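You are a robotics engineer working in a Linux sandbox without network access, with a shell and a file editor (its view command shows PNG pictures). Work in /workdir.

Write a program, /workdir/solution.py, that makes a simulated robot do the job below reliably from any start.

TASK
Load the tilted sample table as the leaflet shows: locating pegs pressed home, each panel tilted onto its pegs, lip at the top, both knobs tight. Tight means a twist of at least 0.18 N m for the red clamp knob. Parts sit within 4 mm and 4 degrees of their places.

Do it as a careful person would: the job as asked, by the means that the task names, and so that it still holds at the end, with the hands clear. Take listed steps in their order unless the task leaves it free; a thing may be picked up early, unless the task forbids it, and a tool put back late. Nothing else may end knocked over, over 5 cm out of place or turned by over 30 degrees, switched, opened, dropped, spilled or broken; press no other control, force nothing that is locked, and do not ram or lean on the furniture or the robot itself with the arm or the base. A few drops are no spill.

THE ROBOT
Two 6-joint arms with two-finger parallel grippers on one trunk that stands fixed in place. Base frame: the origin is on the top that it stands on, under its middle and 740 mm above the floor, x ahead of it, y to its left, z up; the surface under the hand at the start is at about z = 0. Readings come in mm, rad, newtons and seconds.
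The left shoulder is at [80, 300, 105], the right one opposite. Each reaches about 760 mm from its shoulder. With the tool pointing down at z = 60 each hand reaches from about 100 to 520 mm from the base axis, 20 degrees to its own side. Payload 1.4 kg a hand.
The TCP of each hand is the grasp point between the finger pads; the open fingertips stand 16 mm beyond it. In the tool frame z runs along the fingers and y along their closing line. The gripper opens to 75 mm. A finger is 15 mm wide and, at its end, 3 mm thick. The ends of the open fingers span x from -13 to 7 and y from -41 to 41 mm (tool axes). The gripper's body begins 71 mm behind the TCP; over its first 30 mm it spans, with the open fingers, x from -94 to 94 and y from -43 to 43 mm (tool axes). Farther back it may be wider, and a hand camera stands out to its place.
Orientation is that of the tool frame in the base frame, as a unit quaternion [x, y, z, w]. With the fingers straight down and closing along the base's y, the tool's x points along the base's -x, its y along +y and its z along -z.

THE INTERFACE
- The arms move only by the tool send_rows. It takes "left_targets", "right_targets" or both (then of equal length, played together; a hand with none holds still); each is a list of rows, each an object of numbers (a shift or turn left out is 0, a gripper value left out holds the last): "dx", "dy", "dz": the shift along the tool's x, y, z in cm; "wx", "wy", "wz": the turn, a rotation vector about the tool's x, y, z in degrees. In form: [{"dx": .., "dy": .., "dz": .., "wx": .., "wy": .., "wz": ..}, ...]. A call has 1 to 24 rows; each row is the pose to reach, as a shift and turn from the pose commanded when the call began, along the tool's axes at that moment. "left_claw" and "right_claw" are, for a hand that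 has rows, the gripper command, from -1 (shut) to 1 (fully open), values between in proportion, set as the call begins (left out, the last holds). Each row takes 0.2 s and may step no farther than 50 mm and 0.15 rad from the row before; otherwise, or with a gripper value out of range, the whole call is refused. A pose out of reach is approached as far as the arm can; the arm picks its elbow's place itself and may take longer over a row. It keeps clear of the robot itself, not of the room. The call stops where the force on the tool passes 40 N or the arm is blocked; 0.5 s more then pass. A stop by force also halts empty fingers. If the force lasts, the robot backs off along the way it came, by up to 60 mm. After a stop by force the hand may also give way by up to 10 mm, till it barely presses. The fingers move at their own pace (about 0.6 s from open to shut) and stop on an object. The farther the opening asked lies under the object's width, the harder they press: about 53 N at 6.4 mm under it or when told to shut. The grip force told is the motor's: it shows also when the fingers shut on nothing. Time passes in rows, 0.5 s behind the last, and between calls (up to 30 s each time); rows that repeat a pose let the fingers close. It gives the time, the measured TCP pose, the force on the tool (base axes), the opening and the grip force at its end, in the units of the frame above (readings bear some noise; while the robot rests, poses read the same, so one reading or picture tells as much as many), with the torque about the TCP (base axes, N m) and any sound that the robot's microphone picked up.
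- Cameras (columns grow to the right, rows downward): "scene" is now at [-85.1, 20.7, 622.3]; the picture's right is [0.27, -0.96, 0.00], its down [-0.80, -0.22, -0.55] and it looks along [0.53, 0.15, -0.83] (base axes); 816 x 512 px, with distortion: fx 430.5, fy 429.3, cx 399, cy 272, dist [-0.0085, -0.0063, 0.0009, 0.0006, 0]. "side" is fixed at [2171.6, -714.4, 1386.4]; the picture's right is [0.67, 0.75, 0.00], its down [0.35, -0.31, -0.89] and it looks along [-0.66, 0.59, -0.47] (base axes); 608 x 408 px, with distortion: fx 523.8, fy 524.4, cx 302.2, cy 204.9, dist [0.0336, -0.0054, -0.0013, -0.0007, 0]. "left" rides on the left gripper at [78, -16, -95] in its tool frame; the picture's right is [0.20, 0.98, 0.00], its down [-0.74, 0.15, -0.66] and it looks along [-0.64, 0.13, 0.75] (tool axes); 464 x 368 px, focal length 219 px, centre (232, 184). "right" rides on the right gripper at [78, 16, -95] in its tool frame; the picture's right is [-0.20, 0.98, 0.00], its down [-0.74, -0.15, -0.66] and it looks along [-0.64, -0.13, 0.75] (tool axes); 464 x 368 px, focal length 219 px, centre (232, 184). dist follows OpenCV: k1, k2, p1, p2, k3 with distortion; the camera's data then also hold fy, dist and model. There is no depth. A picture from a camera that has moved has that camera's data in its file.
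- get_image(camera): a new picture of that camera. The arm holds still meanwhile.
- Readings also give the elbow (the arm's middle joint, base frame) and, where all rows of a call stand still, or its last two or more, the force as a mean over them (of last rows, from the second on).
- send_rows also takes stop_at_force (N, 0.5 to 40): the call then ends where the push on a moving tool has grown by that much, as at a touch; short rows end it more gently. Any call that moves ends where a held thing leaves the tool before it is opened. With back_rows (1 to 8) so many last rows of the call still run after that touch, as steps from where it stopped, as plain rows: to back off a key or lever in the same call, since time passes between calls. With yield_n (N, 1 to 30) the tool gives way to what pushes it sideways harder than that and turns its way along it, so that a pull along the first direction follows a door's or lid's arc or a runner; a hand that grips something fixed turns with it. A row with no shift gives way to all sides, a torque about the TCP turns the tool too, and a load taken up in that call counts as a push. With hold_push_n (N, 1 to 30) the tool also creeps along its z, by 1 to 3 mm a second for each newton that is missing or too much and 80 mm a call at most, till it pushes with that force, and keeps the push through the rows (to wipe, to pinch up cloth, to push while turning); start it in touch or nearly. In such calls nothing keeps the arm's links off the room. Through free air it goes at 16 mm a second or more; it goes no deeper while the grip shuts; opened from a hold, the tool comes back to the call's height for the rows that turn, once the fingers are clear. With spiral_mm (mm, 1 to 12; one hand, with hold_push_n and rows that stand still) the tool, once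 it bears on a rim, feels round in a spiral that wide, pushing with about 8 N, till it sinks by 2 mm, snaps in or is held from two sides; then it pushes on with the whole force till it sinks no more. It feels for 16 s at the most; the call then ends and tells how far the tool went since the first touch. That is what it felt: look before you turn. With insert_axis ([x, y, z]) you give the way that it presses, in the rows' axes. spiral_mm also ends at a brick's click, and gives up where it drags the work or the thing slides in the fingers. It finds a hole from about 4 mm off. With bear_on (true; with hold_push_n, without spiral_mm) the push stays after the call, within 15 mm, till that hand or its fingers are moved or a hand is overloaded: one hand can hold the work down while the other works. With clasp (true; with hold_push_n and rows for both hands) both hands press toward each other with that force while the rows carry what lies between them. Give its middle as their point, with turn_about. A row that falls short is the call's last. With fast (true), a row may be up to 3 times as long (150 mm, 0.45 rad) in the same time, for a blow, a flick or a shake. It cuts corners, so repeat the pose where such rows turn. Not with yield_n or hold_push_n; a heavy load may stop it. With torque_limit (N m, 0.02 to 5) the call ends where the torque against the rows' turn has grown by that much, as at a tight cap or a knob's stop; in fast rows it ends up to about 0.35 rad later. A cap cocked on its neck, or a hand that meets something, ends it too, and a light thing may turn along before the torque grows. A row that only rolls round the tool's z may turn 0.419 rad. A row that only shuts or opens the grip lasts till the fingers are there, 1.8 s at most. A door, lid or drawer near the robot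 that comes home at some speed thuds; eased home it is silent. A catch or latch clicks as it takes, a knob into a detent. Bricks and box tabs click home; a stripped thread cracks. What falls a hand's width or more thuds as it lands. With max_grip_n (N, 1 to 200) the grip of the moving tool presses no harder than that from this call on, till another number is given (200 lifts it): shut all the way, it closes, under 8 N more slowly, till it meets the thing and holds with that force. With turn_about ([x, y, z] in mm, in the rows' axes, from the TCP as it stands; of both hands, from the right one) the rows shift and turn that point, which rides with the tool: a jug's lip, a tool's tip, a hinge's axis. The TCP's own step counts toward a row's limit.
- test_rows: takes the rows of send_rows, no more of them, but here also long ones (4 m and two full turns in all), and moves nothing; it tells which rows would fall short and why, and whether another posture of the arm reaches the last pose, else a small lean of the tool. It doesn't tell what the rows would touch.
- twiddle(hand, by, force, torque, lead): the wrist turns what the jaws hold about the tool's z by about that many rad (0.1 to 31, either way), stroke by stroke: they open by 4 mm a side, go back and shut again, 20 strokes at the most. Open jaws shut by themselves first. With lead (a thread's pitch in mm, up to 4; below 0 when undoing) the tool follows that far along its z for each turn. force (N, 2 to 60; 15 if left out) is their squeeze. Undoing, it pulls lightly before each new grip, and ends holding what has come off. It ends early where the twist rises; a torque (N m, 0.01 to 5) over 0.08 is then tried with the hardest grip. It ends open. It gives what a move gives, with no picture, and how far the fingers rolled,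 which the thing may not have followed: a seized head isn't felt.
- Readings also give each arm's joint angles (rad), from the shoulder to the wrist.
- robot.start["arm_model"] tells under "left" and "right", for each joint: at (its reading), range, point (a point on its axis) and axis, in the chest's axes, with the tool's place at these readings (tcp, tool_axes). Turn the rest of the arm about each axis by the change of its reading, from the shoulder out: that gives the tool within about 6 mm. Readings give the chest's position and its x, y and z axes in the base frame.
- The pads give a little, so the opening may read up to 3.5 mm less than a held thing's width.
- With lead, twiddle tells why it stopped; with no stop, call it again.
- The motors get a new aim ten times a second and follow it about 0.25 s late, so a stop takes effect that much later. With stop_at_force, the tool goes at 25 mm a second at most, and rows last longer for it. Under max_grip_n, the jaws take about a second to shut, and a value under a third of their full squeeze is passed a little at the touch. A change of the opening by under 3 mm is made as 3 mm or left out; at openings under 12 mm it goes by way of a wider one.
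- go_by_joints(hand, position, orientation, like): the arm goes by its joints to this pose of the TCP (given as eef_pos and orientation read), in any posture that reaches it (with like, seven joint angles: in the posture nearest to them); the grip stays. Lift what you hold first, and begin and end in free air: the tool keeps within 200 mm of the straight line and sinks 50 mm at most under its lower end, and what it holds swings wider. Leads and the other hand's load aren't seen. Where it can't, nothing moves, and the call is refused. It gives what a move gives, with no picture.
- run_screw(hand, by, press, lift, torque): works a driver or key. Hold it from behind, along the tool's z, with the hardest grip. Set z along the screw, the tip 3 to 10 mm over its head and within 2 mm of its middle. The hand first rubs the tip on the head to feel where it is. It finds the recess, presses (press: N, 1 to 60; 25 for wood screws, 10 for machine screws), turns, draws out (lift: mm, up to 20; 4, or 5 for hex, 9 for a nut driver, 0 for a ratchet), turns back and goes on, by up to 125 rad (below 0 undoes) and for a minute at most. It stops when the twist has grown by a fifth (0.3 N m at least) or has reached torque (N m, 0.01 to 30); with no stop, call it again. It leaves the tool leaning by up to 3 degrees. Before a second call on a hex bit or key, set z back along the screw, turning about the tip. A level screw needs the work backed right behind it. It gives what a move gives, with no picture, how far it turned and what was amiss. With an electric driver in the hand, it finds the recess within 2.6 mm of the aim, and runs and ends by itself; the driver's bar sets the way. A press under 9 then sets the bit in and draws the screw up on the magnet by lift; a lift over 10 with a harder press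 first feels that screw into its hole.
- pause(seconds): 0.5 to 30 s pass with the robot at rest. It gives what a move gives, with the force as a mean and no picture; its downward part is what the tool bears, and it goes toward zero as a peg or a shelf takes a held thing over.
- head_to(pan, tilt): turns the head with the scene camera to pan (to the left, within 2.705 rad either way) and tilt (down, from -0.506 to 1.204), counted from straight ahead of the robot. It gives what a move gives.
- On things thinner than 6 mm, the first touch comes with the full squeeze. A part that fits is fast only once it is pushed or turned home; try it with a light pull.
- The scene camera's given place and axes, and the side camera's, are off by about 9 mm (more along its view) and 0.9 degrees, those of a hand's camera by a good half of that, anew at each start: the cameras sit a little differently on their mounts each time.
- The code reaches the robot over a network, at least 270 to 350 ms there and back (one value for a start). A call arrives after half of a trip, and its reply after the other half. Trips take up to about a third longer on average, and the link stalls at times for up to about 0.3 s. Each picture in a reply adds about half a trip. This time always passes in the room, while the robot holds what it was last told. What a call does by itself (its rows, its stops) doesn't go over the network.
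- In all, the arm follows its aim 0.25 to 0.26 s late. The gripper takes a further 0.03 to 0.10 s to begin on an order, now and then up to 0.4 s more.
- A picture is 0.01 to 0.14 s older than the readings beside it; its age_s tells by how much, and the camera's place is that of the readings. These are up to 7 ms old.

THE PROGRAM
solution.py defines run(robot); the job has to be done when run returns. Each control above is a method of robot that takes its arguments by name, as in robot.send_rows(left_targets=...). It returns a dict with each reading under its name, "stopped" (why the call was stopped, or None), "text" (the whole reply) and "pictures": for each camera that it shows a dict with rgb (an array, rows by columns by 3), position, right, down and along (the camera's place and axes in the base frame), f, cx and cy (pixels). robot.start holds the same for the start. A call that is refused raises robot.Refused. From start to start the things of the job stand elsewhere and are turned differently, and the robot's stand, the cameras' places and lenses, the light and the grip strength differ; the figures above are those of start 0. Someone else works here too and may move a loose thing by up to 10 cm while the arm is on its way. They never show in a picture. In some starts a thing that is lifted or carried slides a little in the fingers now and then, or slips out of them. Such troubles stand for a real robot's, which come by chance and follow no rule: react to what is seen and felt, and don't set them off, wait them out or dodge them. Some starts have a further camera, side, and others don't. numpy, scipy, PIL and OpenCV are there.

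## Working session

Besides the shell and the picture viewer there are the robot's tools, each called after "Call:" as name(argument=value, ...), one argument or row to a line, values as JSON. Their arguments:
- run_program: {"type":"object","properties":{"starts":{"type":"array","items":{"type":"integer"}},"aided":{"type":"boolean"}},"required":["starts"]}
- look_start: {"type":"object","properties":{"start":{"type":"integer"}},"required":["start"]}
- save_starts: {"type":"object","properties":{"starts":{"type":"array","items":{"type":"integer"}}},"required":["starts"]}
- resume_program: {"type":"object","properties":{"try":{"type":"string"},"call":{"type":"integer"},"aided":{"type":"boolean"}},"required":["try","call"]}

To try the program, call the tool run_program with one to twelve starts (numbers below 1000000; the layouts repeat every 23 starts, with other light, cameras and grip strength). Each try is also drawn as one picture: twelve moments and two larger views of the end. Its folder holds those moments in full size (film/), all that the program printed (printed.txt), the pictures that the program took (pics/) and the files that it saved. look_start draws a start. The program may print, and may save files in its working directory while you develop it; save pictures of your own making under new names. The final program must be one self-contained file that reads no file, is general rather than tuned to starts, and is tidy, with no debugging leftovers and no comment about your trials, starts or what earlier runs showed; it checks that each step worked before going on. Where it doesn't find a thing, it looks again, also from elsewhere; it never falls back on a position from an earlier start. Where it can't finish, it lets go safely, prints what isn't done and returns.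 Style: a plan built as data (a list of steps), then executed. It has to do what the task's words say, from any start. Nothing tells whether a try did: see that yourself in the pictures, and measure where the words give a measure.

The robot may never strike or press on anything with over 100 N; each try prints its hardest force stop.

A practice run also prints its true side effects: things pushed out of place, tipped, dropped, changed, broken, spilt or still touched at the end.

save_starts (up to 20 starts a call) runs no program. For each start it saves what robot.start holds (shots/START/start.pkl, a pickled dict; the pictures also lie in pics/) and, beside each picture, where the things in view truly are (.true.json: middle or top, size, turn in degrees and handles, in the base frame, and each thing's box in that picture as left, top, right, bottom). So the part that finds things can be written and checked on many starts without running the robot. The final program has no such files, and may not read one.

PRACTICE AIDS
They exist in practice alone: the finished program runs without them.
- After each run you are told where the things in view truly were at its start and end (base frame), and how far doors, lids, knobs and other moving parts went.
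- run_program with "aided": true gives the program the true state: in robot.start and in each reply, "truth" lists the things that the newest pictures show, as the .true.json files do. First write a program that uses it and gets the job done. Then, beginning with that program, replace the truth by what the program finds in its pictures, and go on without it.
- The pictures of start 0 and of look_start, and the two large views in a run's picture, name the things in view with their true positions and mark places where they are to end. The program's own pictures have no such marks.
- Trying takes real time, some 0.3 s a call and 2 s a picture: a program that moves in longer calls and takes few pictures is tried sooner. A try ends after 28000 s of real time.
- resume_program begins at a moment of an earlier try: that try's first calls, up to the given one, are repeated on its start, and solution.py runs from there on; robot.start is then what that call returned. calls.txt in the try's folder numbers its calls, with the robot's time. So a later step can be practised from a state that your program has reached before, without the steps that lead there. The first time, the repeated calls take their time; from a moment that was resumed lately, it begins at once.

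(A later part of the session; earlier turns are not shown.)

```bash
cd /workdir && wc -l src/*.py && cat src/a_geometry.py src/b_robot.py
```

```text
   120 src/a_geometry.py
   343 src/b_robot.py
   211 src/c_camera.py
   132 src/d_table.py
   362 src/d_things.py
   230 src/e_cell.py
   349 src/f_hands.py
   385 src/g_jobs.py
    77 src/h_plan.py
  2209 total
"""Load the tilted sample table: six locating pegs, three panels, two clamp knobs.

Lengths are in mm and angles in rad. A pose is a 4 x 4 matrix in the base frame.
The job is the list PLAN at the end of the file; run() works through it.
"""
import itertools
from dataclasses import dataclass, replace

import cv2
import numpy as np
from numpy.linalg import inv, norm
from scipy.optimize import least_squares
from scipy.sparse.csgraph import dijkstra
from scipy.spatial.transform import Rotation

X, Y, Z = 0, 1, 2
DEG = np.pi / 180


class Setback(Exception):
    """A step did not work out; it may be tried again."""


# ---------------------------------------------------------------- geometry

def shift(x=0.0, y=0.0, z=0.0):
    x, y, z = np.broadcast_arrays(x, y, z)
    pose = np.tile(np.eye(4), x.shape + (1, 1))
    pose[..., :3, 3] = np.stack([x, y, z], -1)
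    return pose


def turn(axis, angle):
    pose = np.tile(np.eye(4), np.shape(angle) + (1, 1))
    i, j = (axis + 1) % 3, (axis + 2) % 3
    pose[..., i, i] = pose[..., j, j] = np.cos(angle)
    pose[..., j, i] = np.sin(angle)
    pose[..., i, j] = -np.sin(angle)
    return pose


def frame(rotation, position):
    pose = shift(*position)
    pose[:3, :3] = rotation
    return pose


def from_vector(vector):
    """The pose of a shift and a rotation vector."""
    return frame(cv2.Rodrigues(np.array(vector[3:], float))[0], vector[:3])


def to_vector(pose):
    return np.r_[pose[:3, 3], Rotation.from_matrix(pose[:3, :3]).as_rotvec()]


def carry(pose, points):
    """Points, given in the frame of a pose, in the frame outside it."""
    points = np.asarray(points, float)
    if points.ndim == 1:
        return pose[..., :3, :3] @ points + pose[..., :3, 3]
    return points @ np.swapaxes(pose[..., :3, :3], -1, -2) + pose[..., None, :3, 3]


def place(pose):
    return pose[..., :3, 3]


def unit(vector):
    return vector / (norm(vector, axis=-1, keepdims=True) + 1e-12)


def between(start, end, share):
    """The pose that lies a share of the straight way from start to end."""
    return start @ from_vector(to_vector(inv(start) @ end) * share)


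def pointing(yaw, pitch, roll=0.0):
    """A tool whose fingers lean from straight down by pitch, toward the bearing yaw."""
    return turn(Z, yaw) @ turn(Y, np.pi - pitch) @ turn(Z, roll)


def grid(*ranges):
    """All combinations of the values, as one flat array for each range."""
    return [values.ravel() for values in np.meshgrid(*ranges, indexing='ij')]


def circle(radius, z=0.0, count=24):
    angle = np.arange(count) * 2 * np.pi / count
    return np.c_[radius * np.cos(angle), radius * np.sin(angle), np.full(count, float(z))]


def corners(low, high):
    return np.array(list(itertools.product(*zip(low, high))), float)


def box(pose, low, high):
    """An obstacle: the way into its own frame and its half sizes."""
    low, high = np.array(low, float), np.array(high, float)
    return inv(pose @ shift(*(low + high) / 2)), (high - low) / 2


def box_distance(obstacle, points):
    inward, half = obstacle
    beyond = np.abs(points @ inward[:3, :3].T + inward[:3, 3]) - half
    return norm(np.maximum(beyond, 0), axis=-1) + np.minimum(beyond.max(-1), 0)


def balls(start, end, radius, count):
    return np.c_[np.linspace(start, end, count), np.full(count, radius)]


def ball_gap(several, single):
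    """For each of several sets of balls, the gap to one other set, up to 60 mm."""
    (centres, radii), (theirs, sizes) = several, single
    near = np.all((theirs > centres.min((0, 1)) - 165) & (theirs < centres.max((0, 1)) + 165), -1)
    squares = (centres ** 2).sum(-1)[..., None] + (theirs[near] ** 2).sum(-1) - 2 * centres @ theirs[near].T
    return (np.sqrt(np.abs(squares)) - radii[:, None] - sizes[near]).min((1, 2), initial=60)


# ---------------------------------------------------------------- the arms

SIDE = {'left': -1, 'right': 1}
LOWEST = np.array([-2.583, -1.535, 0.035, -1.535, 0.035, -2.059])
HIGHEST = np.array([3.019, 2.059, 3.054, 1.535, 3.106, 2.059])
SHOULDER = np.array([20.0, 0, 105])
UPPER_ARM = 264.0
FOREARM = np.array([-60.0, 0, 245])
WRIST = 74.0
TOOL = np.array([44.0, 0, 166.3])
FINGERTIP = 16.0
FULL_OPENING = 75.0
STICTION = np.array([4.5, 9, 10, 7.5, 8.5, 7]) / 1000    # how far each joint trails its command
STIFFNESS = np.array([80, 80, 80, 10, 10, 10])          # in N m per rad
# What a joint's reading lacks, in mrad: a fixed part, a part per N m of load, and its play.
USUAL_ERRORS = np.array([[0, 7, -6, 20, 3, 0], [0, 0.55, 0.9, 2.5, 10.5, 0], [-2.6, -0.25, 0.15, -0.2, -0.65, -0.6]]) / 1000
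ERROR_DOUBT = np.array([[12, 7, 10, 42, 32, 45], [0.1, 0.4, 0.9, 2.5, 2.5, 0.1], [0.5, 0.3, 0.3, 0.3, 0.5, 0.4]]) / 1000
# How the arm's foot stands off its nominal place, as a shift and a rotation vector.
USUAL_STAND = np.array([5, -1, -3.5, 0, -0.018, 0])
STAND_DOUBT = np.array([12, 3.5, 2.5, 0.005, 0.006, 1e-4])
JOINT_COST = np.array([1.0, 1.0, 0.8, 0.5, 0.4, 0.3])
ROW_SHIFT, ROW_TURN, ROWS = 36.0, 0.115, 24
ROW_KEYS = ('dx', 'dy', 'dz', 'wx', 'wy', 'wz')
ROOM = 20.0    # clearance on the way from one place to another


def foot(hand):
    return np.array([60.0, -300.0 * SIDE[hand], 0])


def links(hand, joints):
    """The frames of upper arm, forearm, wrist and tool."""
    side, q = SIDE[hand], np.moveaxis(joints, -1, 0)
    upper = shift(*foot(hand)) @ turn(Z, side * q[0]) @ shift(*SHOULDER) @ turn(Y, q[1])
    fore = upper @ shift(z=UPPER_ARM) @ turn(Y, q[2])
    wrist = fore @ shift(*FOREARM) @ turn(Y, q[3])
    tool = (wrist @ shift(z=WRIST) @ turn(X, side * (q[4] - np.pi / 2))
            @ turn(Z, side * q[5]) @ shift(*TOOL))
    return upper, fore, wrist, tool


def tool_pose(hand, joints):
    return links(hand, joints)[3]


def solve_joints(hand, pose):
    """The joint angles for a tool pose, elbow up; NaN where it lies too far."""
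    side = SIDE[hand]
    x, y, z = np.moveaxis(carry(pose, -TOOL) - foot(hand), -1, 0)
    bearing = np.arctan2(y, x)
    local = turn(Z, -bearing) @ pose
    pitch = np.arctan2(local[..., 0, 2], local[..., 2, 2]) % (2 * np.pi)
    out = np.hypot(x, y) - SHOULDER[X] - WRIST * np.sin(pitch)
    up = z - SHOULDER[Z] - WRIST * np.cos(pitch)
    fore = norm(FOREARM)
    cosine = (out ** 2 + up ** 2 - UPPER_ARM ** 2 - fore ** 2) / (2 * UPPER_ARM * fore)
    bend = np.arccos(np.where(np.abs(cosine) <= 1, cosine, np.nan))
    lift = np.arctan2(out, up) - np.arctan2(fore * np.sin(bend), UPPER_ARM + fore * np.cos(bend))
    elbow = bend + np.arctan2(-FOREARM[X], FOREARM[Z])
    return np.stack([side * bearing, lift, elbow, pitch - lift - elbow,
                     np.pi / 2 - side * np.arcsin(np.clip(local[..., 1, 2], -1, 1)),
                     side * np.arctan2(local[..., 1, 0], local[..., 1, 1])], -1)


def weight_torque(hand, joints):
    """Roughly what the arm's own weight asks of each joint, in N m."""
    upper, fore, wrist, tool = links(hand, joints)
    masses = [(1.5, carry(upper, [0, 0, UPPER_ARM / 2])), (1.0, carry(fore, FOREARM / 2)),
              (0.9, carry(wrist, [-25, 0, WRIST])), (0.8, carry(tool, [-40, 0, -85]))]
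    hinges = [(place(link), link[..., :3, Y]) for link in (upper, fore, wrist)]
    hinges.append((carry(wrist, [0, 0, WRIST]), SIDE[hand] * wrist[..., :3, X]))
    torque = np.zeros(np.shape(joints))
    for k, (point, axis) in enumerate(hinges):
        for mass, centre in masses[k:]:
            lever = centre - point
            torque[..., k + 1] += mass * 9.81e-3 * (lever[..., X] * axis[..., Y] - lever[..., Y] * axis[..., X])
    return torque


def row_lengths(poses):
    """The steps from each pose to the next, counted in rows."""
    turns = Rotation.from_matrix((inv(poses[:-1]) @ poses[1:])[:, :3, :3]).magnitude()
    return np.maximum(norm(np.diff(place(poses), axis=0), axis=-1) / ROW_SHIFT, turns / ROW_TURN)


def finger_balls(opening):
    """Balls (x, y, z, radius) that fill the fingers, in the tool frame."""
    parts = []
    for side, (back, count) in itertools.product((-1, 1), ((1.5, 3), (8, 3), (16, 4), (26, 4), (38, 5), (52, 5))):
        radius = 1.5 + 0.17 * back
        y, z = side * (opening / 2 + radius), FINGERTIP - back
        parts.append(balls([6 - radius, y, z], [-6 - back + 1.4 * radius, y, z], radius, count))
    return np.vstack(parts)


def body_balls(hand):
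    """Balls that fill the gripper's body and its camera."""
    parts = [balls([-74, side * 24, -80], [-13, side * 24, -80], 21, 3) for side in (-1, 1)]
    parts += [balls([-86, side * 38, -57], [-2, side * 38, -57], 9, 5) for side in (-1, 1)]
    parts.append(balls([-44, 0, -120], [-44, 0, -165], 35, 2))
    parts.append(balls([20, 8 * SIDE[hand], -112], [55, 12 * SIDE[hand], -110], 13, 2))
    return np.vstack(parts + [[86, 16 * SIDE[hand], -105, 22]])


LINK_BALLS = (balls([0, 0, 0], [0, 0, UPPER_ARM], 52, 5),
              balls([-60, 0, 0], [-60, 0, 220], 42, 5),
              np.array([[0, 0, 0, 42], [-55, 0, WRIST, 44], [0, 0, WRIST, 40]], float))


class Arm:
    """One arm: where it truly is, what it would touch, and how to move it."""

    def __init__(self, cell, hand):
        self.cell, self.hand = cell, hand
        self.aim = self.read_joints()     # the joint command that stands
        self.heading = np.zeros(6)        # the way each joint went last
        self.errors = USUAL_ERRORS
        self.stand = USUAL_STAND
        self.told_mount = inv(self.read_pose()) @ camera_pose(cell.reading['pictures'][hand])
        self.mount = self.told_mount
        self.sightings = []               # of the table
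        self.seen_tcp = None              # where its camera sees the TCP
        self.held = None                  # a thing, with its pose in the tool frame
        self.mishaps = []                 # the tool poses of grasps that did not work out

    def read(self, name):
        return self.cell.reading[f'{self.hand}_{name}']

    def read_pose(self):
        return frame(Rotation.from_quat(self.read('orientation')).as_matrix(), self.read('eef_pos'))

    def read_joints(self):
        return np.delete(self.read('joint angles'), 2)

    def width(self):
        return float(self.read('gripper_width'))

    def leeway(self, joints):
        """How far postures are from the joints' limits, a stretched elbow, a folded wrist and a wrist over the foot."""
        told = joints - self.errors[0]
        low = np.maximum(LOWEST, [-2.2, -1.2, 0.55, -9, 0.35, -9])
        high = np.minimum(HIGHEST, [2.2, 9, 2.85, 9, 2.8, 9])
        pitches = np.cumsum(told[..., 1:4], -1) + [0, np.arctan2(FOREARM[X], FOREARM[Z]), 0]
        out = SHOULDER[X] + np.sin(pitches) @ [UPPER_ARM, norm(FOREARM), WRIST]
        return np.nan_to_num(np.minimum(np.minimum(told - low, high - told).min(-1), (out - 60) / 200), nan=-1.0)

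    def slack(self):
        return np.clip(self.aim - self.read_joints(), -STICTION, STICTION)

    def misreading(self, joints, heading):
        offset, give, play = self.errors
        return offset + give * weight_torque(self.hand, joints) + play * heading

    def joints(self):
        return self.read_joints() + self.misreading(self.read_joints(), self.heading)

    def base(self):
        return shift(*foot(self.hand)) @ from_vector(self.stand) @ shift(*-foot(self.hand))

    def pose(self, joints=None):
        return self.base() @ tool_pose(self.hand, self.joints() if joints is None else joints)

    def solve(self, pose):
        return solve_joints(self.hand, inv(self.base()) @ pose)

    def shape(self, joints, opening=None, snug=0.0, bare=False):
        """The centres and radii of the balls that fill the arm, from the shoulder out.

        Fingers and load, whose places are known best, count as thinner by snug.
        """
        tip = [finger_balls(self.width() if opening is None else opening)]
        tip += [self.held.balls()] if self.held and not bare else []
        groups = LINK_BALLS + (np.vstack([body_balls(self.hand), np.vstack(tip) - [0, 0, 0, snug]]),)
        centres = [carry(self.base() @ link, group[:, :3]) for link, group in zip(links(self.hand, joints), groups)]
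        return np.concatenate(centres, -2), np.concatenate([group[:, 3] for group in groups])

    def clearance(self, joints, ignore=(), **outfit):
        """For each posture, the gap to the nearest obstacle, up to 60 mm."""
        centres, radii = self.shape(np.atleast_2d(joints), **outfit)
        upper, outer = len(LINK_BALLS[0]), sum(map(len, LINK_BALLS[:2]))
        gap = np.minimum((centres[..., Z] - radii).min(-1), 60)
        middle, sweep = centres.mean(0), norm(np.ptp(centres, axis=0), axis=-1)
        for name, obstacle in self.cell.obstacles():
            if name not in ignore and name != self.hand:
                near = box_distance(obstacle, middle) < 60 + radii + sweep
                if near.any():
                    gap = np.minimum(gap, (box_distance(obstacle, centres[:, near]) - radii[near]).min(-1))
        own = np.concatenate([centres[:, :upper], np.tile(foot(self.hand) + [0, 0, 45], (len(centres), 1, 1))], 1)
        apart = norm(centres[:, outer:, None] - own[:, None], axis=-1) - radii[outer:, None] - 55
        gap = np.minimum(gap, apart.min((1, 2)))
        other = self.cell.other(self)
        if other not in ignore:
            gap = np.minimum(gap, ball_gap((centres, radii), other.shape(other.joints())))
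        return gap

    def route(self, goal, opening=None):
        """Postures that lead clear of everything from here to the goal."""
        ends = np.array([self.joints(), goal])
        end_gaps = self.clearance(ends, opening=opening)

        def is_free(a, b):
            way = np.linspace(a, b, 3 + int(norm((b - a) * JOINT_COST) / 0.025))
            near_ends = end_gaps - 1.5 + 40 * norm((way[:, None] - ends) * JOINT_COST, axis=-1)
            return np.all(self.clearance(way, opening=opening) >= np.minimum(near_ends.min(1), ROOM))

        if is_free(*ends):
            return [goal]
        raised = self.solve(np.array([move for pose in self.pose(ends) for far in (30, 70, 120)
                                      for move in (shift(z=far) @ pose, pose @ shift(z=-far))]))
        for spread in (0.15, 0.3, 0.6):
            share = self.cell.chance.uniform(size=(70, 1))
            drawn = (ends[0] + share * (ends[1] - ends[0]) + spread * np.array([0, -1, 0, 0, 0, 0])
                     + spread * self.cell.chance.normal(size=(70, 6)))
            nodes = np.vstack([raised, drawn])
            nodes = nodes[self.leeway(nodes) > 0.03]
            nodes = np.vstack([ends, nodes[self.clearance(nodes, opening=opening) > min(ROOM, end_gaps.min() + 10)]])
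            length = norm((nodes[:, None] - nodes) * JOINT_COST, axis=-1) + 0.1
            checked = set()
            for _ in range(150):
                before = dijkstra(length, indices=0, return_predecessors=True)[1]
                if before[1] < 0:
                    break
                chain = [1]
                while chain[0] != 0:
                    chain.insert(0, before[chain[0]])
                for edge in zip(chain, chain[1:]):
                    if edge not in checked and not is_free(*nodes[list(edge)]):
                        length[edge] = length[edge[::-1]] = 0
                        break
                    checked.add(edge)
                else:
                    return list(nodes[chain[1:]])
        raise Setback(f'no free way for the {self.hand} arm')

    def send(self, aims, opening=None, heading=None, learn=0.25, **options):
        """One call whose rows are the given joint commands, with more between where they lie far apart."""
        aims = np.clip(aims, LOWEST + 0.01, HIGHEST - 0.01)
        way = np.array([self.aim, *aims])
        if np.isnan(way).any():
            raise Setback(f'out of reach for the {self.hand} arm')
        parts = np.ceil(row_lengths(tool_pose(self.hand, way)) / (3.5 if options.get('fast') else 1.2) + 1e-9).astype(int)
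        way = np.vstack([np.linspace(a, b, count + 1)[1:] for a, b, count in zip(way, way[1:], parts)])
        steps = np.array([to_vector(pose) for pose in inv(tool_pose(self.hand, self.aim)) @ tool_pose(self.hand, way)])
        rows = [dict(zip(ROW_KEYS, step.tolist())) for step in steps / [10, 10, 10, DEG, DEG, DEG]]
        if opening is not None:
            options[f'{self.hand}_claw'] = float(np.clip(2 * opening / FULL_OPENING - 1, -1, 1))
        before = self.read_joints()
        reply = self.cell.call('send_rows', **{f'{self.hand}_targets': rows}, **options)
        if 'out of reach' in reply['text']:
            reply['stopped'] = reply['stopped'] or 'out of reach'
        after = self.read_joints()
        moved = np.abs(after - before) > 0.0015
        self.heading = np.where(moved, np.sign(after - before) if heading is None else heading, self.heading)
        lead = aims[-1] - after
        usual = np.where(moved, self.heading * STICTION, np.clip(lead, -STICTION, STICTION))
        self.aim = after if reply['stopped'] else aims[-1] + learn * np.clip(usual - lead, -0.012, 0.012)
        return reply

    def follow(self, postures, opening=None, pace=1.0, **options):
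        """Move through true postures, easing in and out and leading each joint by its stiction."""
        way = np.array([self.joints()] + list(postures))
        way = np.vstack([way[:1]] + [np.linspace(a, b, 13)[1:] for a, b in zip(way, way[1:])])
        effort = np.maximum(row_lengths(self.pose(way)), np.abs(np.diff(way, axis=0)).max(-1) / 0.2)
        along = np.r_[0, np.cumsum(effort / pace + 1e-9)]
        calls = int(along[-1] / (ROWS - 4)) + 1
        count = int(np.ceil(along[-1] / calls)) + 2
        speed = np.minimum(np.minimum(np.arange(1, count + 1), np.arange(count, 0, -1)) / 3, 1)
        last = way[0]
        for call in range(calls):
            aims, heading, slack = [], self.heading, self.slack()
            for at in (call + np.cumsum(speed) / speed.sum()) * along[-1] / calls:
                posture = np.array([np.interp(at, along, column) for column in way.T])
                slack = np.clip(slack + 12 * (posture - last), -STICTION, STICTION)
                heading = np.where(np.abs(slack) >= STICTION, np.sign(slack), heading)
                aims.append(posture - self.misreading(posture, heading) + slack)
                last = posture
            reply = self.send(aims, opening, heading, **options)
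            if reply['stopped']:
                break
        return reply

    def must(self, reply):
        if reply['stopped']:
            raise Setback(f"the {self.hand} arm was stopped: {reply['stopped']}")

    def go(self, goal, opening=None):
        """Move by a free route to a pose or posture."""
        goal = self.solve(goal) if np.ndim(goal) == 2 else goal
        if self.leeway(goal) < 0:
            raise Setback(f'out of reach for the {self.hand} arm')
        self.must(self.follow(self.route(goal, max(self.width(), opening or 0)), opening))
        if np.abs(self.aim - self.read_joints()).max() > 0.035:    # a stop may leave the robot's command off the one kept here
            self.aim = self.read_joints() + self.heading * STICTION
            self.must(self.follow([goal]))

    def line(self, goal, opening=None, pace=0.5, **options):
        """Move the tool straight to a pose."""
        start = self.pose()
        step = to_vector(inv(start) @ goal)
        count = 1 + int(norm(step[:3]) / 10 + norm(step[3:]) / 0.1)
        postures = self.solve(np.array([between(start, goal, k / count) for k in range(1, count + 1)]))
        if self.leeway(postures[-1]) < -0.03 or np.isnan(postures).any():
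            raise Setback(f'out of reach for the {self.hand} arm')
        return self.follow(postures, opening, pace, **options)

    def settle(self, goal, within=1.3, tries=3, depth=1.0, about=np.eye(4), lever=30):
        """Correct what the soft joints leave of the way to a pose in free air.

        A joint that has to turn back jumps a little, so as few as possible are moved.
        """
        weights, goal = np.array([1, 1, depth, lever, lever, lever]), goal @ about
        for _ in range(tries):
            back = inv(self.pose() @ about)
            miss = weights * to_vector(back @ goal)
            nudged = back @ self.pose(self.joints() + 1e-4 * np.eye(6)) @ about
            slopes = np.array([weights * to_vector(pose) for pose in nudged]).T / 1e-4
            choices = []
            for used in itertools.product((0, 1), repeat=6):
                part = slopes * used
                step = np.linalg.solve(part.T @ part + 400 * np.eye(6), part.T @ miss)
                jump = np.where(step * self.heading < 0, 0.003, 0.0012) * norm(part, axis=0)
                choices.append((norm(np.r_[miss - slopes @ step, jump]), step))
            left, step = min(choices, key=lambda choice: choice[0])
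            if norm(miss) < max(within, 1.15 * left):
                break
            heading = np.where(step != 0, np.sign(step), self.heading)
            step -= self.errors[2] * (heading - self.heading)
            lead = np.maximum(0.65 * STICTION, np.minimum(heading * (self.aim - self.read_joints()), 1.5 * STICTION))
            aim = np.where(step != 0, self.read_joints() + step + heading * lead, self.aim)
            self.must(self.send([(self.aim + aim) / 2, aim], heading=heading, learn=0))
        return norm(weights * to_vector(inv(self.pose() @ about) @ goal))

    def strain(self, forces, point):
        """The joint offsets at which the soft joints bear with forces on a point of the tool."""
        nudged = carry(self.pose(self.joints() + 1e-4 * np.eye(6)), point)
        return 10 * np.asarray(forces) @ (nudged - carry(self.pose(), point)).T / STIFFNESS

    def grip(self, opening, force=200):
        """Open or shut the fingers on the spot; gives their width."""
        self.send([self.aim] * 3, opening, learn=0, max_grip_n=force)
        return self.width()
```

```bash
cd /workdir && cat src/f_hands.py
```

```text
# ---------------------------------------------------------------- taking and holding

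SNUG = 8.0    # how much nearer than the rest of the arm the fingers may come to a thing
AROUND = np.arange(0, 360, 10) * DEG


def rate(arm, ways, cost=0.0, ignore=(), gap=7.0, thorough=False, **outfit):
    """The cost of each way, a row of tool poses: infinite where it is out of reach or not free."""
    joints = arm.solve(ways)
    room = arm.leeway(joints).min(-1)
    body = body_balls(arm.hand)
    height = (ways[..., Z, :3] @ body[:, :3].T + ways[..., Z, 3:] - body[:, 3]).min((1, 2))
    cost = np.where((room > 0.035) & (height > gap), cost + 0.08 / np.maximum(room, 0.035), np.inf)
    cost = cost + 0.1 * np.nan_to_num(norm((joints[:, 0] - arm.joints()) * JOINT_COST, axis=-1))
    order, rated = np.argsort(cost)[:min(np.isfinite(cost).sum(), 900 if thorough else 3000)], np.full(len(cost), np.inf)
    for start in range(0, len(order), 30):
        batch = order[start:start + 30]
        if cost[batch[0]] > rated.min() and not thorough:
            break
        gaps = arm.clearance(joints[batch].reshape(-1, 6), ignore, snug=SNUG, **outfit).reshape(len(batch), -1).min(-1)
        rated[batch] = np.where(gaps >= gap, cost[batch] + 0.015 * np.maximum(18 - gaps, 0) ** 2, np.inf)
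    return rated


def cheapest(costs, trouble):
    if not len(costs) or np.isinf(np.min(costs)):
        raise Setback(trouble)
    return int(np.argmin(costs))


def shunned(arm, poses):
    """An extra cost for tool poses that are like those of earlier mishaps; infinite after three of them."""
    cost = np.zeros(len(poses))
    for pose in arm.mishaps:
        apart = norm(place(poses - pose), axis=-1) / 30, norm(poses[:, :3, :3] - pose[:3, :3], axis=(1, 2)) / 0.7
        cost += 3 / (1 + norm(apart, axis=0) ** 4)
    return np.where(cost > 7.5, np.inf, cost)


def through(tools, *exits):
    """The ways that lead along the fingers into the tool poses, and out by the exits."""
    return np.stack([tools @ shift(z=-55), tools @ shift(z=-20), tools, *exits], 1)


@dataclass
class Grasp:
    """Ways to take a thing, as tool poses in the thing's frame, and what each costs."""
    ways: np.ndarray
    cost: np.ndarray
    opening: float
    width: float
    square: np.ndarray = None    # the tool poses once the thing hangs in the fingers
    gap: float = 7.0

    def rate(self, arm, thing, *ignore):
        ways = thing.pose @ self.ways
        return rate(arm, ways, self.cost + shunned(arm, ways[:, 2]), [thing, *ignore], self.gap, opening=self.opening)

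    def best(self, arm, thing):
        return cheapest(self.rate(arm, thing), f'the {arm.hand} hand cannot get at the {thing}')


def from_above(height, depth, leans, opening, width, wanted=0.0):
    """Grasps of a round thing from its top, the TCP short of a height on its axis by depth."""
    yaw, lean = grid(AROUND, np.array(leans) * DEG)
    tools = shift(z=height) @ pointing(yaw, lean) @ shift(z=-depth)
    return Grasp(through(tools, shift(z=35) @ tools), 3 * np.abs(lean - wanted * DEG), opening, width)


def from_the_side(heights, yaws, opening, width, leans=(0,), slants=(0,), skews=(0,), asides=(0,)):
    """Grasps of a lying peg at heights along its axis, the open fingers set off its middle by one of the asides."""
    angles = [np.array(degrees) * DEG for degrees in (yaws, leans, slants, skews)]
    height, aside, yaw, lean, slant, skew = grid(heights, asides, *angles)
    tools = turn(X, slant) @ pointing(yaw + skew, lean) @ shift(0, aside, -9)
    ways = shift(z=height)[:, None] @ turn(Y, -np.pi / 2) @ through(tools, shift(z=35) @ tools)
    cost = 2 * np.abs(lean) + 3 * np.abs(slant) + 5 * np.abs(skew) + np.abs(height - np.mean(heights)) / 10 + np.abs(aside) / 5
    return Grasp(ways, cost, opening, width)


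LEANS, SLANTS = (-50, -40, -20, 0, 20, 40, 50), range(-30, 31, 15)
PEG_BY_HEAD = from_above(16, 9, [0], 40, 2 * HEAD_RADIUS)
PEG_BY_PIN = from_the_side([-9.5], [180], 26, 2 * PIN_RADIUS)
PEG_TO_LAY = from_above(14, 8, range(-35, 36, 5), 40, 2 * HEAD_RADIUS, wanted=-35)
PEG_TO_MOVE = [  # the stance of a peg and a grasp of it, the handiest first; the last three are for tight corners
    (0, from_the_side([12], [0, 180], 32, 2 * HEAD_RADIUS, range(-30, 46, 15), range(-24, 25, 8))),
    (1, PEG_TO_LAY),
    (-1, replace(PEG_TO_LAY, ways=HEADSTAND @ PEG_TO_LAY.ways)),
    (0, from_the_side([4, 12, 20], [0, 180], 34, 2 * HEAD_RADIUS, LEANS, SLANTS, range(-30, 31, 15), (-4, 0, 4))),
    (0, from_the_side([(HEAD - PIN) / 2], [-90, 90], 52, HEAD + PIN, LEANS, [0], range(-20, 21, 10), (-3, 0, 3))),
    (0, from_the_side([-10], [0, 180], 22, 2 * PIN_RADIUS, LEANS, SLANTS, range(-45, 46, 15), (-4, 0, 4)))]
KNOB_BY_CAP = from_above(KNOB - 9, 8, [0], 52, 2 * CAP_RADIUS + 1.5)
KNOB_TO_MOVE = from_above(KNOB - 5, 11, [*range(0, 46, 5), 48, 50], 52, 2 * CAP_RADIUS + 1.5)


def by_the_lip(most_skew):
    """Grasps of a panel's lip. Where the fingers come askew, the panel swings square as it is lifted."""
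    along, lean, flip, skew = grid([-32, -16, 0, 16, 32], np.arange(-30, 31, 15) * DEG, [0, np.pi],
                                   np.arange(0, most_skew + 1, 5) * DEG)
    low = 4.5 + 6 * np.abs(np.sin(lean)) + 7 * np.sin(skew)
    tips = shift(along, PANEL[Y] - SHEET / 2, low)
    back = pointing(flip, lean) @ shift(z=-FINGERTIP)
    askew = shift(0, (LIP - low) / 2 * np.sin(skew) * np.cos(skew), (LIP - low) / 2 * np.sin(skew) ** 2) @ turn(X, skew)
    tools, square, pivot = tips @ askew @ back, tips @ back, shift(0, REST_BOX[0][Y], -SHEET)
    swung = [shift(*(place(pivot @ turn(X, share * skew) @ inv(pivot) @ square) - place(tools)).T) @ tools for share in (0.5, 1)]
    cost = 6 * skew + 1.5 * np.abs(lean) + np.abs(along) / 40
    return Grasp(through(tools, *swung, shift(z=20) @ swung[1] @ shift(z=-25)), cost, 24, SHEET, square)


PANEL_BY_LIP, FAR_PANEL_BY_LIP = by_the_lip(30), by_the_lip(35)


def close_in(arm, way, opening):
    """Go the last stretch of a way, which brings the open fingers around a thing."""
    arm.must(arm.line(way[1], opening))
    arm.settle(way[1], depth=0.3)
    arm.must(arm.line(way[2], pace=0.3))
    if arm.settle(way[2], depth=0.6) > 6:
        arm.line(way[0])
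        raise Setback('the fingers were held up on their way in')


def seize(arm, thing, width):
    """Shut the fingers on a round thing. Taken across its axis, it comes square and into their middle."""
    opening = arm.width()
    if abs(arm.grip(0) - width + 1.2) > 3:
        arm.mishaps.append(arm.pose())
        arm.grip(opening)
        arm.line(arm.pose() @ shift(z=-45))
        raise Setback(f'the fingers missed the {thing}')
    arm.cell.things.remove(thing)
    pose = thing.pose = inv(arm.pose()) @ thing.pose
    if abs(pose[Y, Z]) < 0.7:
        thing.pose = shift(pose[X, 3], 0, pose[Z, 3]) @ turn(Y, np.arctan2(pose[X, Z], pose[Z, Z]))
    arm.held, arm.held_width = thing, arm.width()


def approach(arm, thing, grasp):
    """Bring the open fingers around a loose thing, after a look from close by; gives the chosen way's number and poses."""
    park(arm.cell.other(arm))
    way, stance = thing.pose @ grasp.ways[grasp.best(arm, thing)], thing.stance()
    grasp = replace(grasp, gap=grasp.gap - 2.5)
    try:
        for _ in range(3):
            arm.go(way[0], FULL_OPENING)
            if not still_there(arm, thing) or thing.stance() != stance:
                raise Setback(f'the {thing} does not lie as it was seen')
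            best = grasp.best(arm, thing)
            way = thing.pose @ grasp.ways[best]
            off = to_vector(inv(arm.pose()) @ way[0])
            if norm(off[:3]) < 12 and norm(off[3:]) < 0.3:
                close_in(arm, way, grasp.opening)
                return best, way
        raise Setback(f'the {thing} does not keep still')
    except Setback:
        arm.mishaps.append(way[2])
        raise


def take(arm, thing, grasp):
    _, way = approach(arm, thing, grasp)
    seize(arm, thing, grasp.width)
    arm.line(way[3])
    check_hold(arm)


def take_panel(arm, panel, grasp):
    """Pinch a panel's lip and lift that end till the panel hangs square in the fingers."""
    best, way = approach(arm, panel, grasp)
    print('lip', list(map(int, np.unravel_index(best, (5, 5, 2, len(grasp.cost) // 50)))), to_vector(inv(way[2]) @ arm.pose())[:3], end=' ')  # dev
    if arm.grip(0, 15) < SHEET / 4:
        arm.mishaps.append(way[2])
        arm.line(way[0])
        raise Setback(f'the fingers missed the lip of the {panel}')
    print('w', arm.width(), end=' ')  # dev
    arm.cell.things.remove(panel)
    for pose in way[3:5] if norm(place(way[4] - way[2])) > 1 else []:
        arm.line(pose, pace=0.3)
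        print(arm.width(), end=' ')  # dev
    panel.pose = inv(grasp.square[best])
    arm.held, arm.held_width = panel, arm.grip(0)
    arm.line(way[5])
    print(arm.held_width, arm.width())  # dev
    check_hold(arm)


SLIDE = 52.0    # how far a panel may be drawn along its rest, which keeps it well from tipping


def slide_nearer(arm, panel):
    """Draw a panel whose lip is out of reach along its rest, with the tips of the shut fingers pressed on its sheet."""
    face(arm, panel.middle(), 220, 0.5 * panel.misses)
    if not still_there(arm, panel):
        raise Setback(f'the {panel} does not lie as it was seen')
    length = SLIDE + carry(inv(arm.cell.slid_from.setdefault(panel.kind, panel.pose)), panel.middle())[Y]
    if length < 8:
        raise Setback(f'the {panel} stays out of reach')
    yaw, lean, roll = grid(AROUND, np.arange(0, 51, 5) * DEG, np.array([-120, -90, -60, 60, 90, 120]) * DEG)
    tools = (pointing(yaw, lean, roll) @ shift(z=-FINGERTIP))[:, None]
    tips = shift(0, 12 - length * np.array([0, 0, 0.25, 0.5, 0.75, 1, 1]), [43, 3, 3, 3, 3, 3, 43])
    ways = panel.pose @ tips @ tools
    way = ways[cheapest(rate(arm, ways, 2 * lean, [panel], opening=0), f'the {arm.hand} hand cannot get at the {panel}')]
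    arm.go(way[0], 0)
    arm.must(arm.line(way[1], pace=0.3))
    postures = np.repeat(arm.solve(way[1:-1]), [4, 2, 2, 2, 4], 0)
    pressure = arm.strain(np.outer([2, *[5] * 11, 2, 0], [0, 0, -1]), [0, 0, FINGERTIP])
    arm.send(postures - arm.misreading(postures, arm.heading) + pressure, learn=0)
    arm.line(way[-1], learn=0)
    look_at(arm, panel.middle(), 220)
    print('slid', to_vector(inv(arm.cell.slid_from[panel.kind]) @ panel.pose).round(2))  # dev


def check_hold(arm, view=None):
    """Make sure that what was held is still there: by the fingers' width or, for a thin sheet, by sight."""
    if arm.width() < arm.held_width - 1.5 or arm.held.kind in PANELS and not refit_held(arm, view or View(arm)):
        lost, arm.held, arm.cell.lost_at = arm.held, None, place(arm.pose())[:2]
        raise Setback(f'the {lost} slipped from the {arm.hand} hand')


def let_go(arm, opening, back=45):
    """Open the fingers and draw them back; gives the thing, with its pose in the base frame."""
    thing, arm.held = arm.held, None
    thing.pose = arm.pose() @ thing.pose
    arm.grip(opening)
    arm.line(arm.pose() @ shift(z=-back))
    return thing


def resting_poses(thing):
    """Poses in which a held thing may be let go on the bench, those it then takes, and their cost."""
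    if thing.kind == 'peg':
        tilts = [turn(Y, (90 - slope) * DEG) @ turn(Z, spin) for slope in (0, 10, 20, 30, 43, -20, -43) for spin in (0, np.pi)]
    else:
        tilts = [np.eye(4)] + [turn(axis, side * 13 * DEG) for axis in (X, Y) for side in (-1, 1)]
    tilts = shift(z=-carry(np.array(tilts), thing.extent())[..., Z].min(-1)) @ tilts
    x, y, yaw, k = grid(np.arange(130, 400, 35.0), np.arange(-420, 430, 35.0), AROUND[::3], range(len(tilts)))
    spots = shift(x, y) @ turn(Z, yaw)
    return spots @ tilts[k], spots @ tilts[0], 5 * norm(tilts[k, :3, Z] - tilts[0, :3, Z], axis=-1)


def put_down(arm, taker=None, grasp=None):
    """Lay a held thing on a free spot of the bench, one at which the taker has a grasp of it."""
    cell, thing = arm.cell, arm.held
    park(cell.other(arm))
    poses, after, cost = resting_poses(thing)
    outline = carry(after, thing.extent())
    room = np.min([box_distance(obstacle, outline).min(-1) for _, obstacle in cell.obstacles()], 0)
    cost = np.where(room > 10, cost + 20 / np.clip(room, 10, 70) + 2 * (room < 25), np.inf)
    cost += norm(place(poses) - place(arm.pose()), axis=-1) / 400
    ways = shift(z=[45, 12, 0.5]) @ (poses @ inv(thing.pose))[:, None]
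    if taker:
        handy = grasp.ways[np.argsort(grasp.cost, kind='stable')[:min(36, np.isfinite(grasp.cost).sum()):6]]
        ease = np.max([taker.leeway(taker.solve(after[:, None] @ way)).min(-1) for way in handy], 0)
        cost = np.where(ease > 0.15, cost + 0.1 / np.maximum(ease, 0.15), np.inf)
    cost = rate(arm, ways, cost, gap=5, thorough=bool(taker), opening=arm.width() + 14)
    if taker:
        cost = np.min([rate(taker, after[:, None] @ way, cost, [arm], 8, opening=grasp.opening + 16, bare=True)
                       for way in handy], 0)
    way = ways[cheapest(cost, f'no free spot for the {thing}')]
    arm.go(way[0])
    check_hold(arm)
    arm.line(way[1])
    arm.line(way[2], pace=0.3)
    cell.things.append(thing)
    let_go(arm, arm.width() + 16, 50)
    if thing.kind == 'peg':
        thing.pose = lying(thing.middle() * [1, 1, 0] + [0, 0, HEAD_RADIUS], np.arctan2(*thing.pose[1::-1, Z]))
    thing.seen_from = np.inf
    arm.grip(FULL_OPENING)
    look(arm)
    print('put', thing.kind, thing.middle().round())  # dev


SLIPS = [shift(x, 0, z + 9) @ turn(Y, angle * DEG) @ shift(z=-9)
         for x, z, angle in itertools.product((0, -5, 5), (0, 4, 8), (0, -7, 7, -14, 14, -23, 23, -33, 33, -45, 45))]


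def refit_held(arm, view):
    """Measure anew how a thing sits in the fingers; tells whether it shows there."""
    tool, thing = view.tool(), arm.held
    doubt = [8, 4, 4, 0.04, 0.08, 0.02] if thing.kind in PANELS else [1.7, 0.6, 1.7, 1e-3, 0.03, 1e-3]

    def fit_from(slip):
        return fit_thing(view, thing.kind, tool @ slip @ thing.pose, doubt)

    def merit(fit):
        return fit.support * fit.share

    fit = fit_from(np.eye(4))
    if fit.share < 0.8:
        slid = max(map(fit_from, SLIPS), key=merit)
        print('SLIP?', round(merit(slid) / max(merit(fit), 0.1), 2), end=' ')  # dev
        fit = slid if merit(slid) > (1.15 if thing.kind in PANELS else 1.5) * merit(fit) else fit
    print('held', fit.agreeing, round(fit.share, 2), (to_vector(inv(tool @ thing.pose) @ fit.pose) * [1, 1, 1, 57, 57, 57]).round(1), end=' ')  # dev
    if fit.share > 0.5:
        thing.pose = inv(tool) @ fit.pose
    view.hide(thing, tool)
    return fit.share > 0.5


PEG_FROM_HAND = Grasp(through(shift(z=16) @ pointing(np.array([0.5, -0.5]) * np.pi, 0) @ shift(z=-9)), np.zeros(2),
                      44, 2 * HEAD_RADIUS)


def hold_out(giver):
    """Hold a peg where the other hand can get at its head."""
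    peg, taker = giver.held, giver.cell.other(giver)
    x, y, z, yaw, pitch, roll = grid([150, 200, 250], [-60, 0, 60], [60, 100, 140], AROUND[::2],
                                     np.arange(0, 91, 15) * DEG, AROUND[::2])
    tools = shift(x, y, z) @ pointing(yaw, pitch, roll)
    tools = tools[giver.leeway(giver.solve(tools)) > 0.25]
    for _ in range(3):
        planned = peg.pose
        cost = tools[:, Z, 3] / 100 + shunned(giver, tools)
        cost = np.min([rate(taker, tools[:, None] @ planned @ way, cost, [giver], 20, True) for way in PEG_FROM_HAND.ways], 0)
        giver.go(tools[cheapest(rate(giver, tools[:, None], cost, gap=25), 'no room to hand the peg over')])
        check_hold(giver)
        refit_held(giver, View(giver))
        if norm(peg.pose[:3, Z] - planned[:3, Z]) < 0.2:
            return


def hand_over(giver):
    """Pass a peg, held by its pin, to the other hand, which takes it by the head."""
    cell, peg, grasp = giver.cell, giver.held, PEG_FROM_HAND
    taker = cell.other(giver)
    hold_out(giver)
    in_hand, giver.held = peg.pose, None
    peg.pose = giver.pose() @ in_hand
    cell.things.append(peg)
    try:
        way = grasp.ways[grasp.best(taker, peg)]
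        taker.go(peg.pose @ way[0], FULL_OPENING)
        fit = View(taker).fit(head_edges, peg.pose, [3, 3, 3, 1e-3, 1e-3, 1e-3], (8, 6, 4, 3, 2))
        print('handover', fit.agreeing, round(fit.share, 2), to_vector(inv(peg.pose) @ fit.pose)[:3])  # dev
        if fit.share < 0.6:
            raise Setback('the peg does not show in the other hand')
        peg.pose = fit.pose
        close_in(taker, peg.pose @ way, grasp.opening)
        seize(taker, peg, grasp.width)
    except Setback:
        cell.things.remove(peg)
        giver.mishaps.append(giver.pose())
        peg.pose, giver.held = in_hand, peg
        raise
    giver.grip(40)
    taker.line(taker.pose() @ shift(z=-45))
    check_hold(taker)
```

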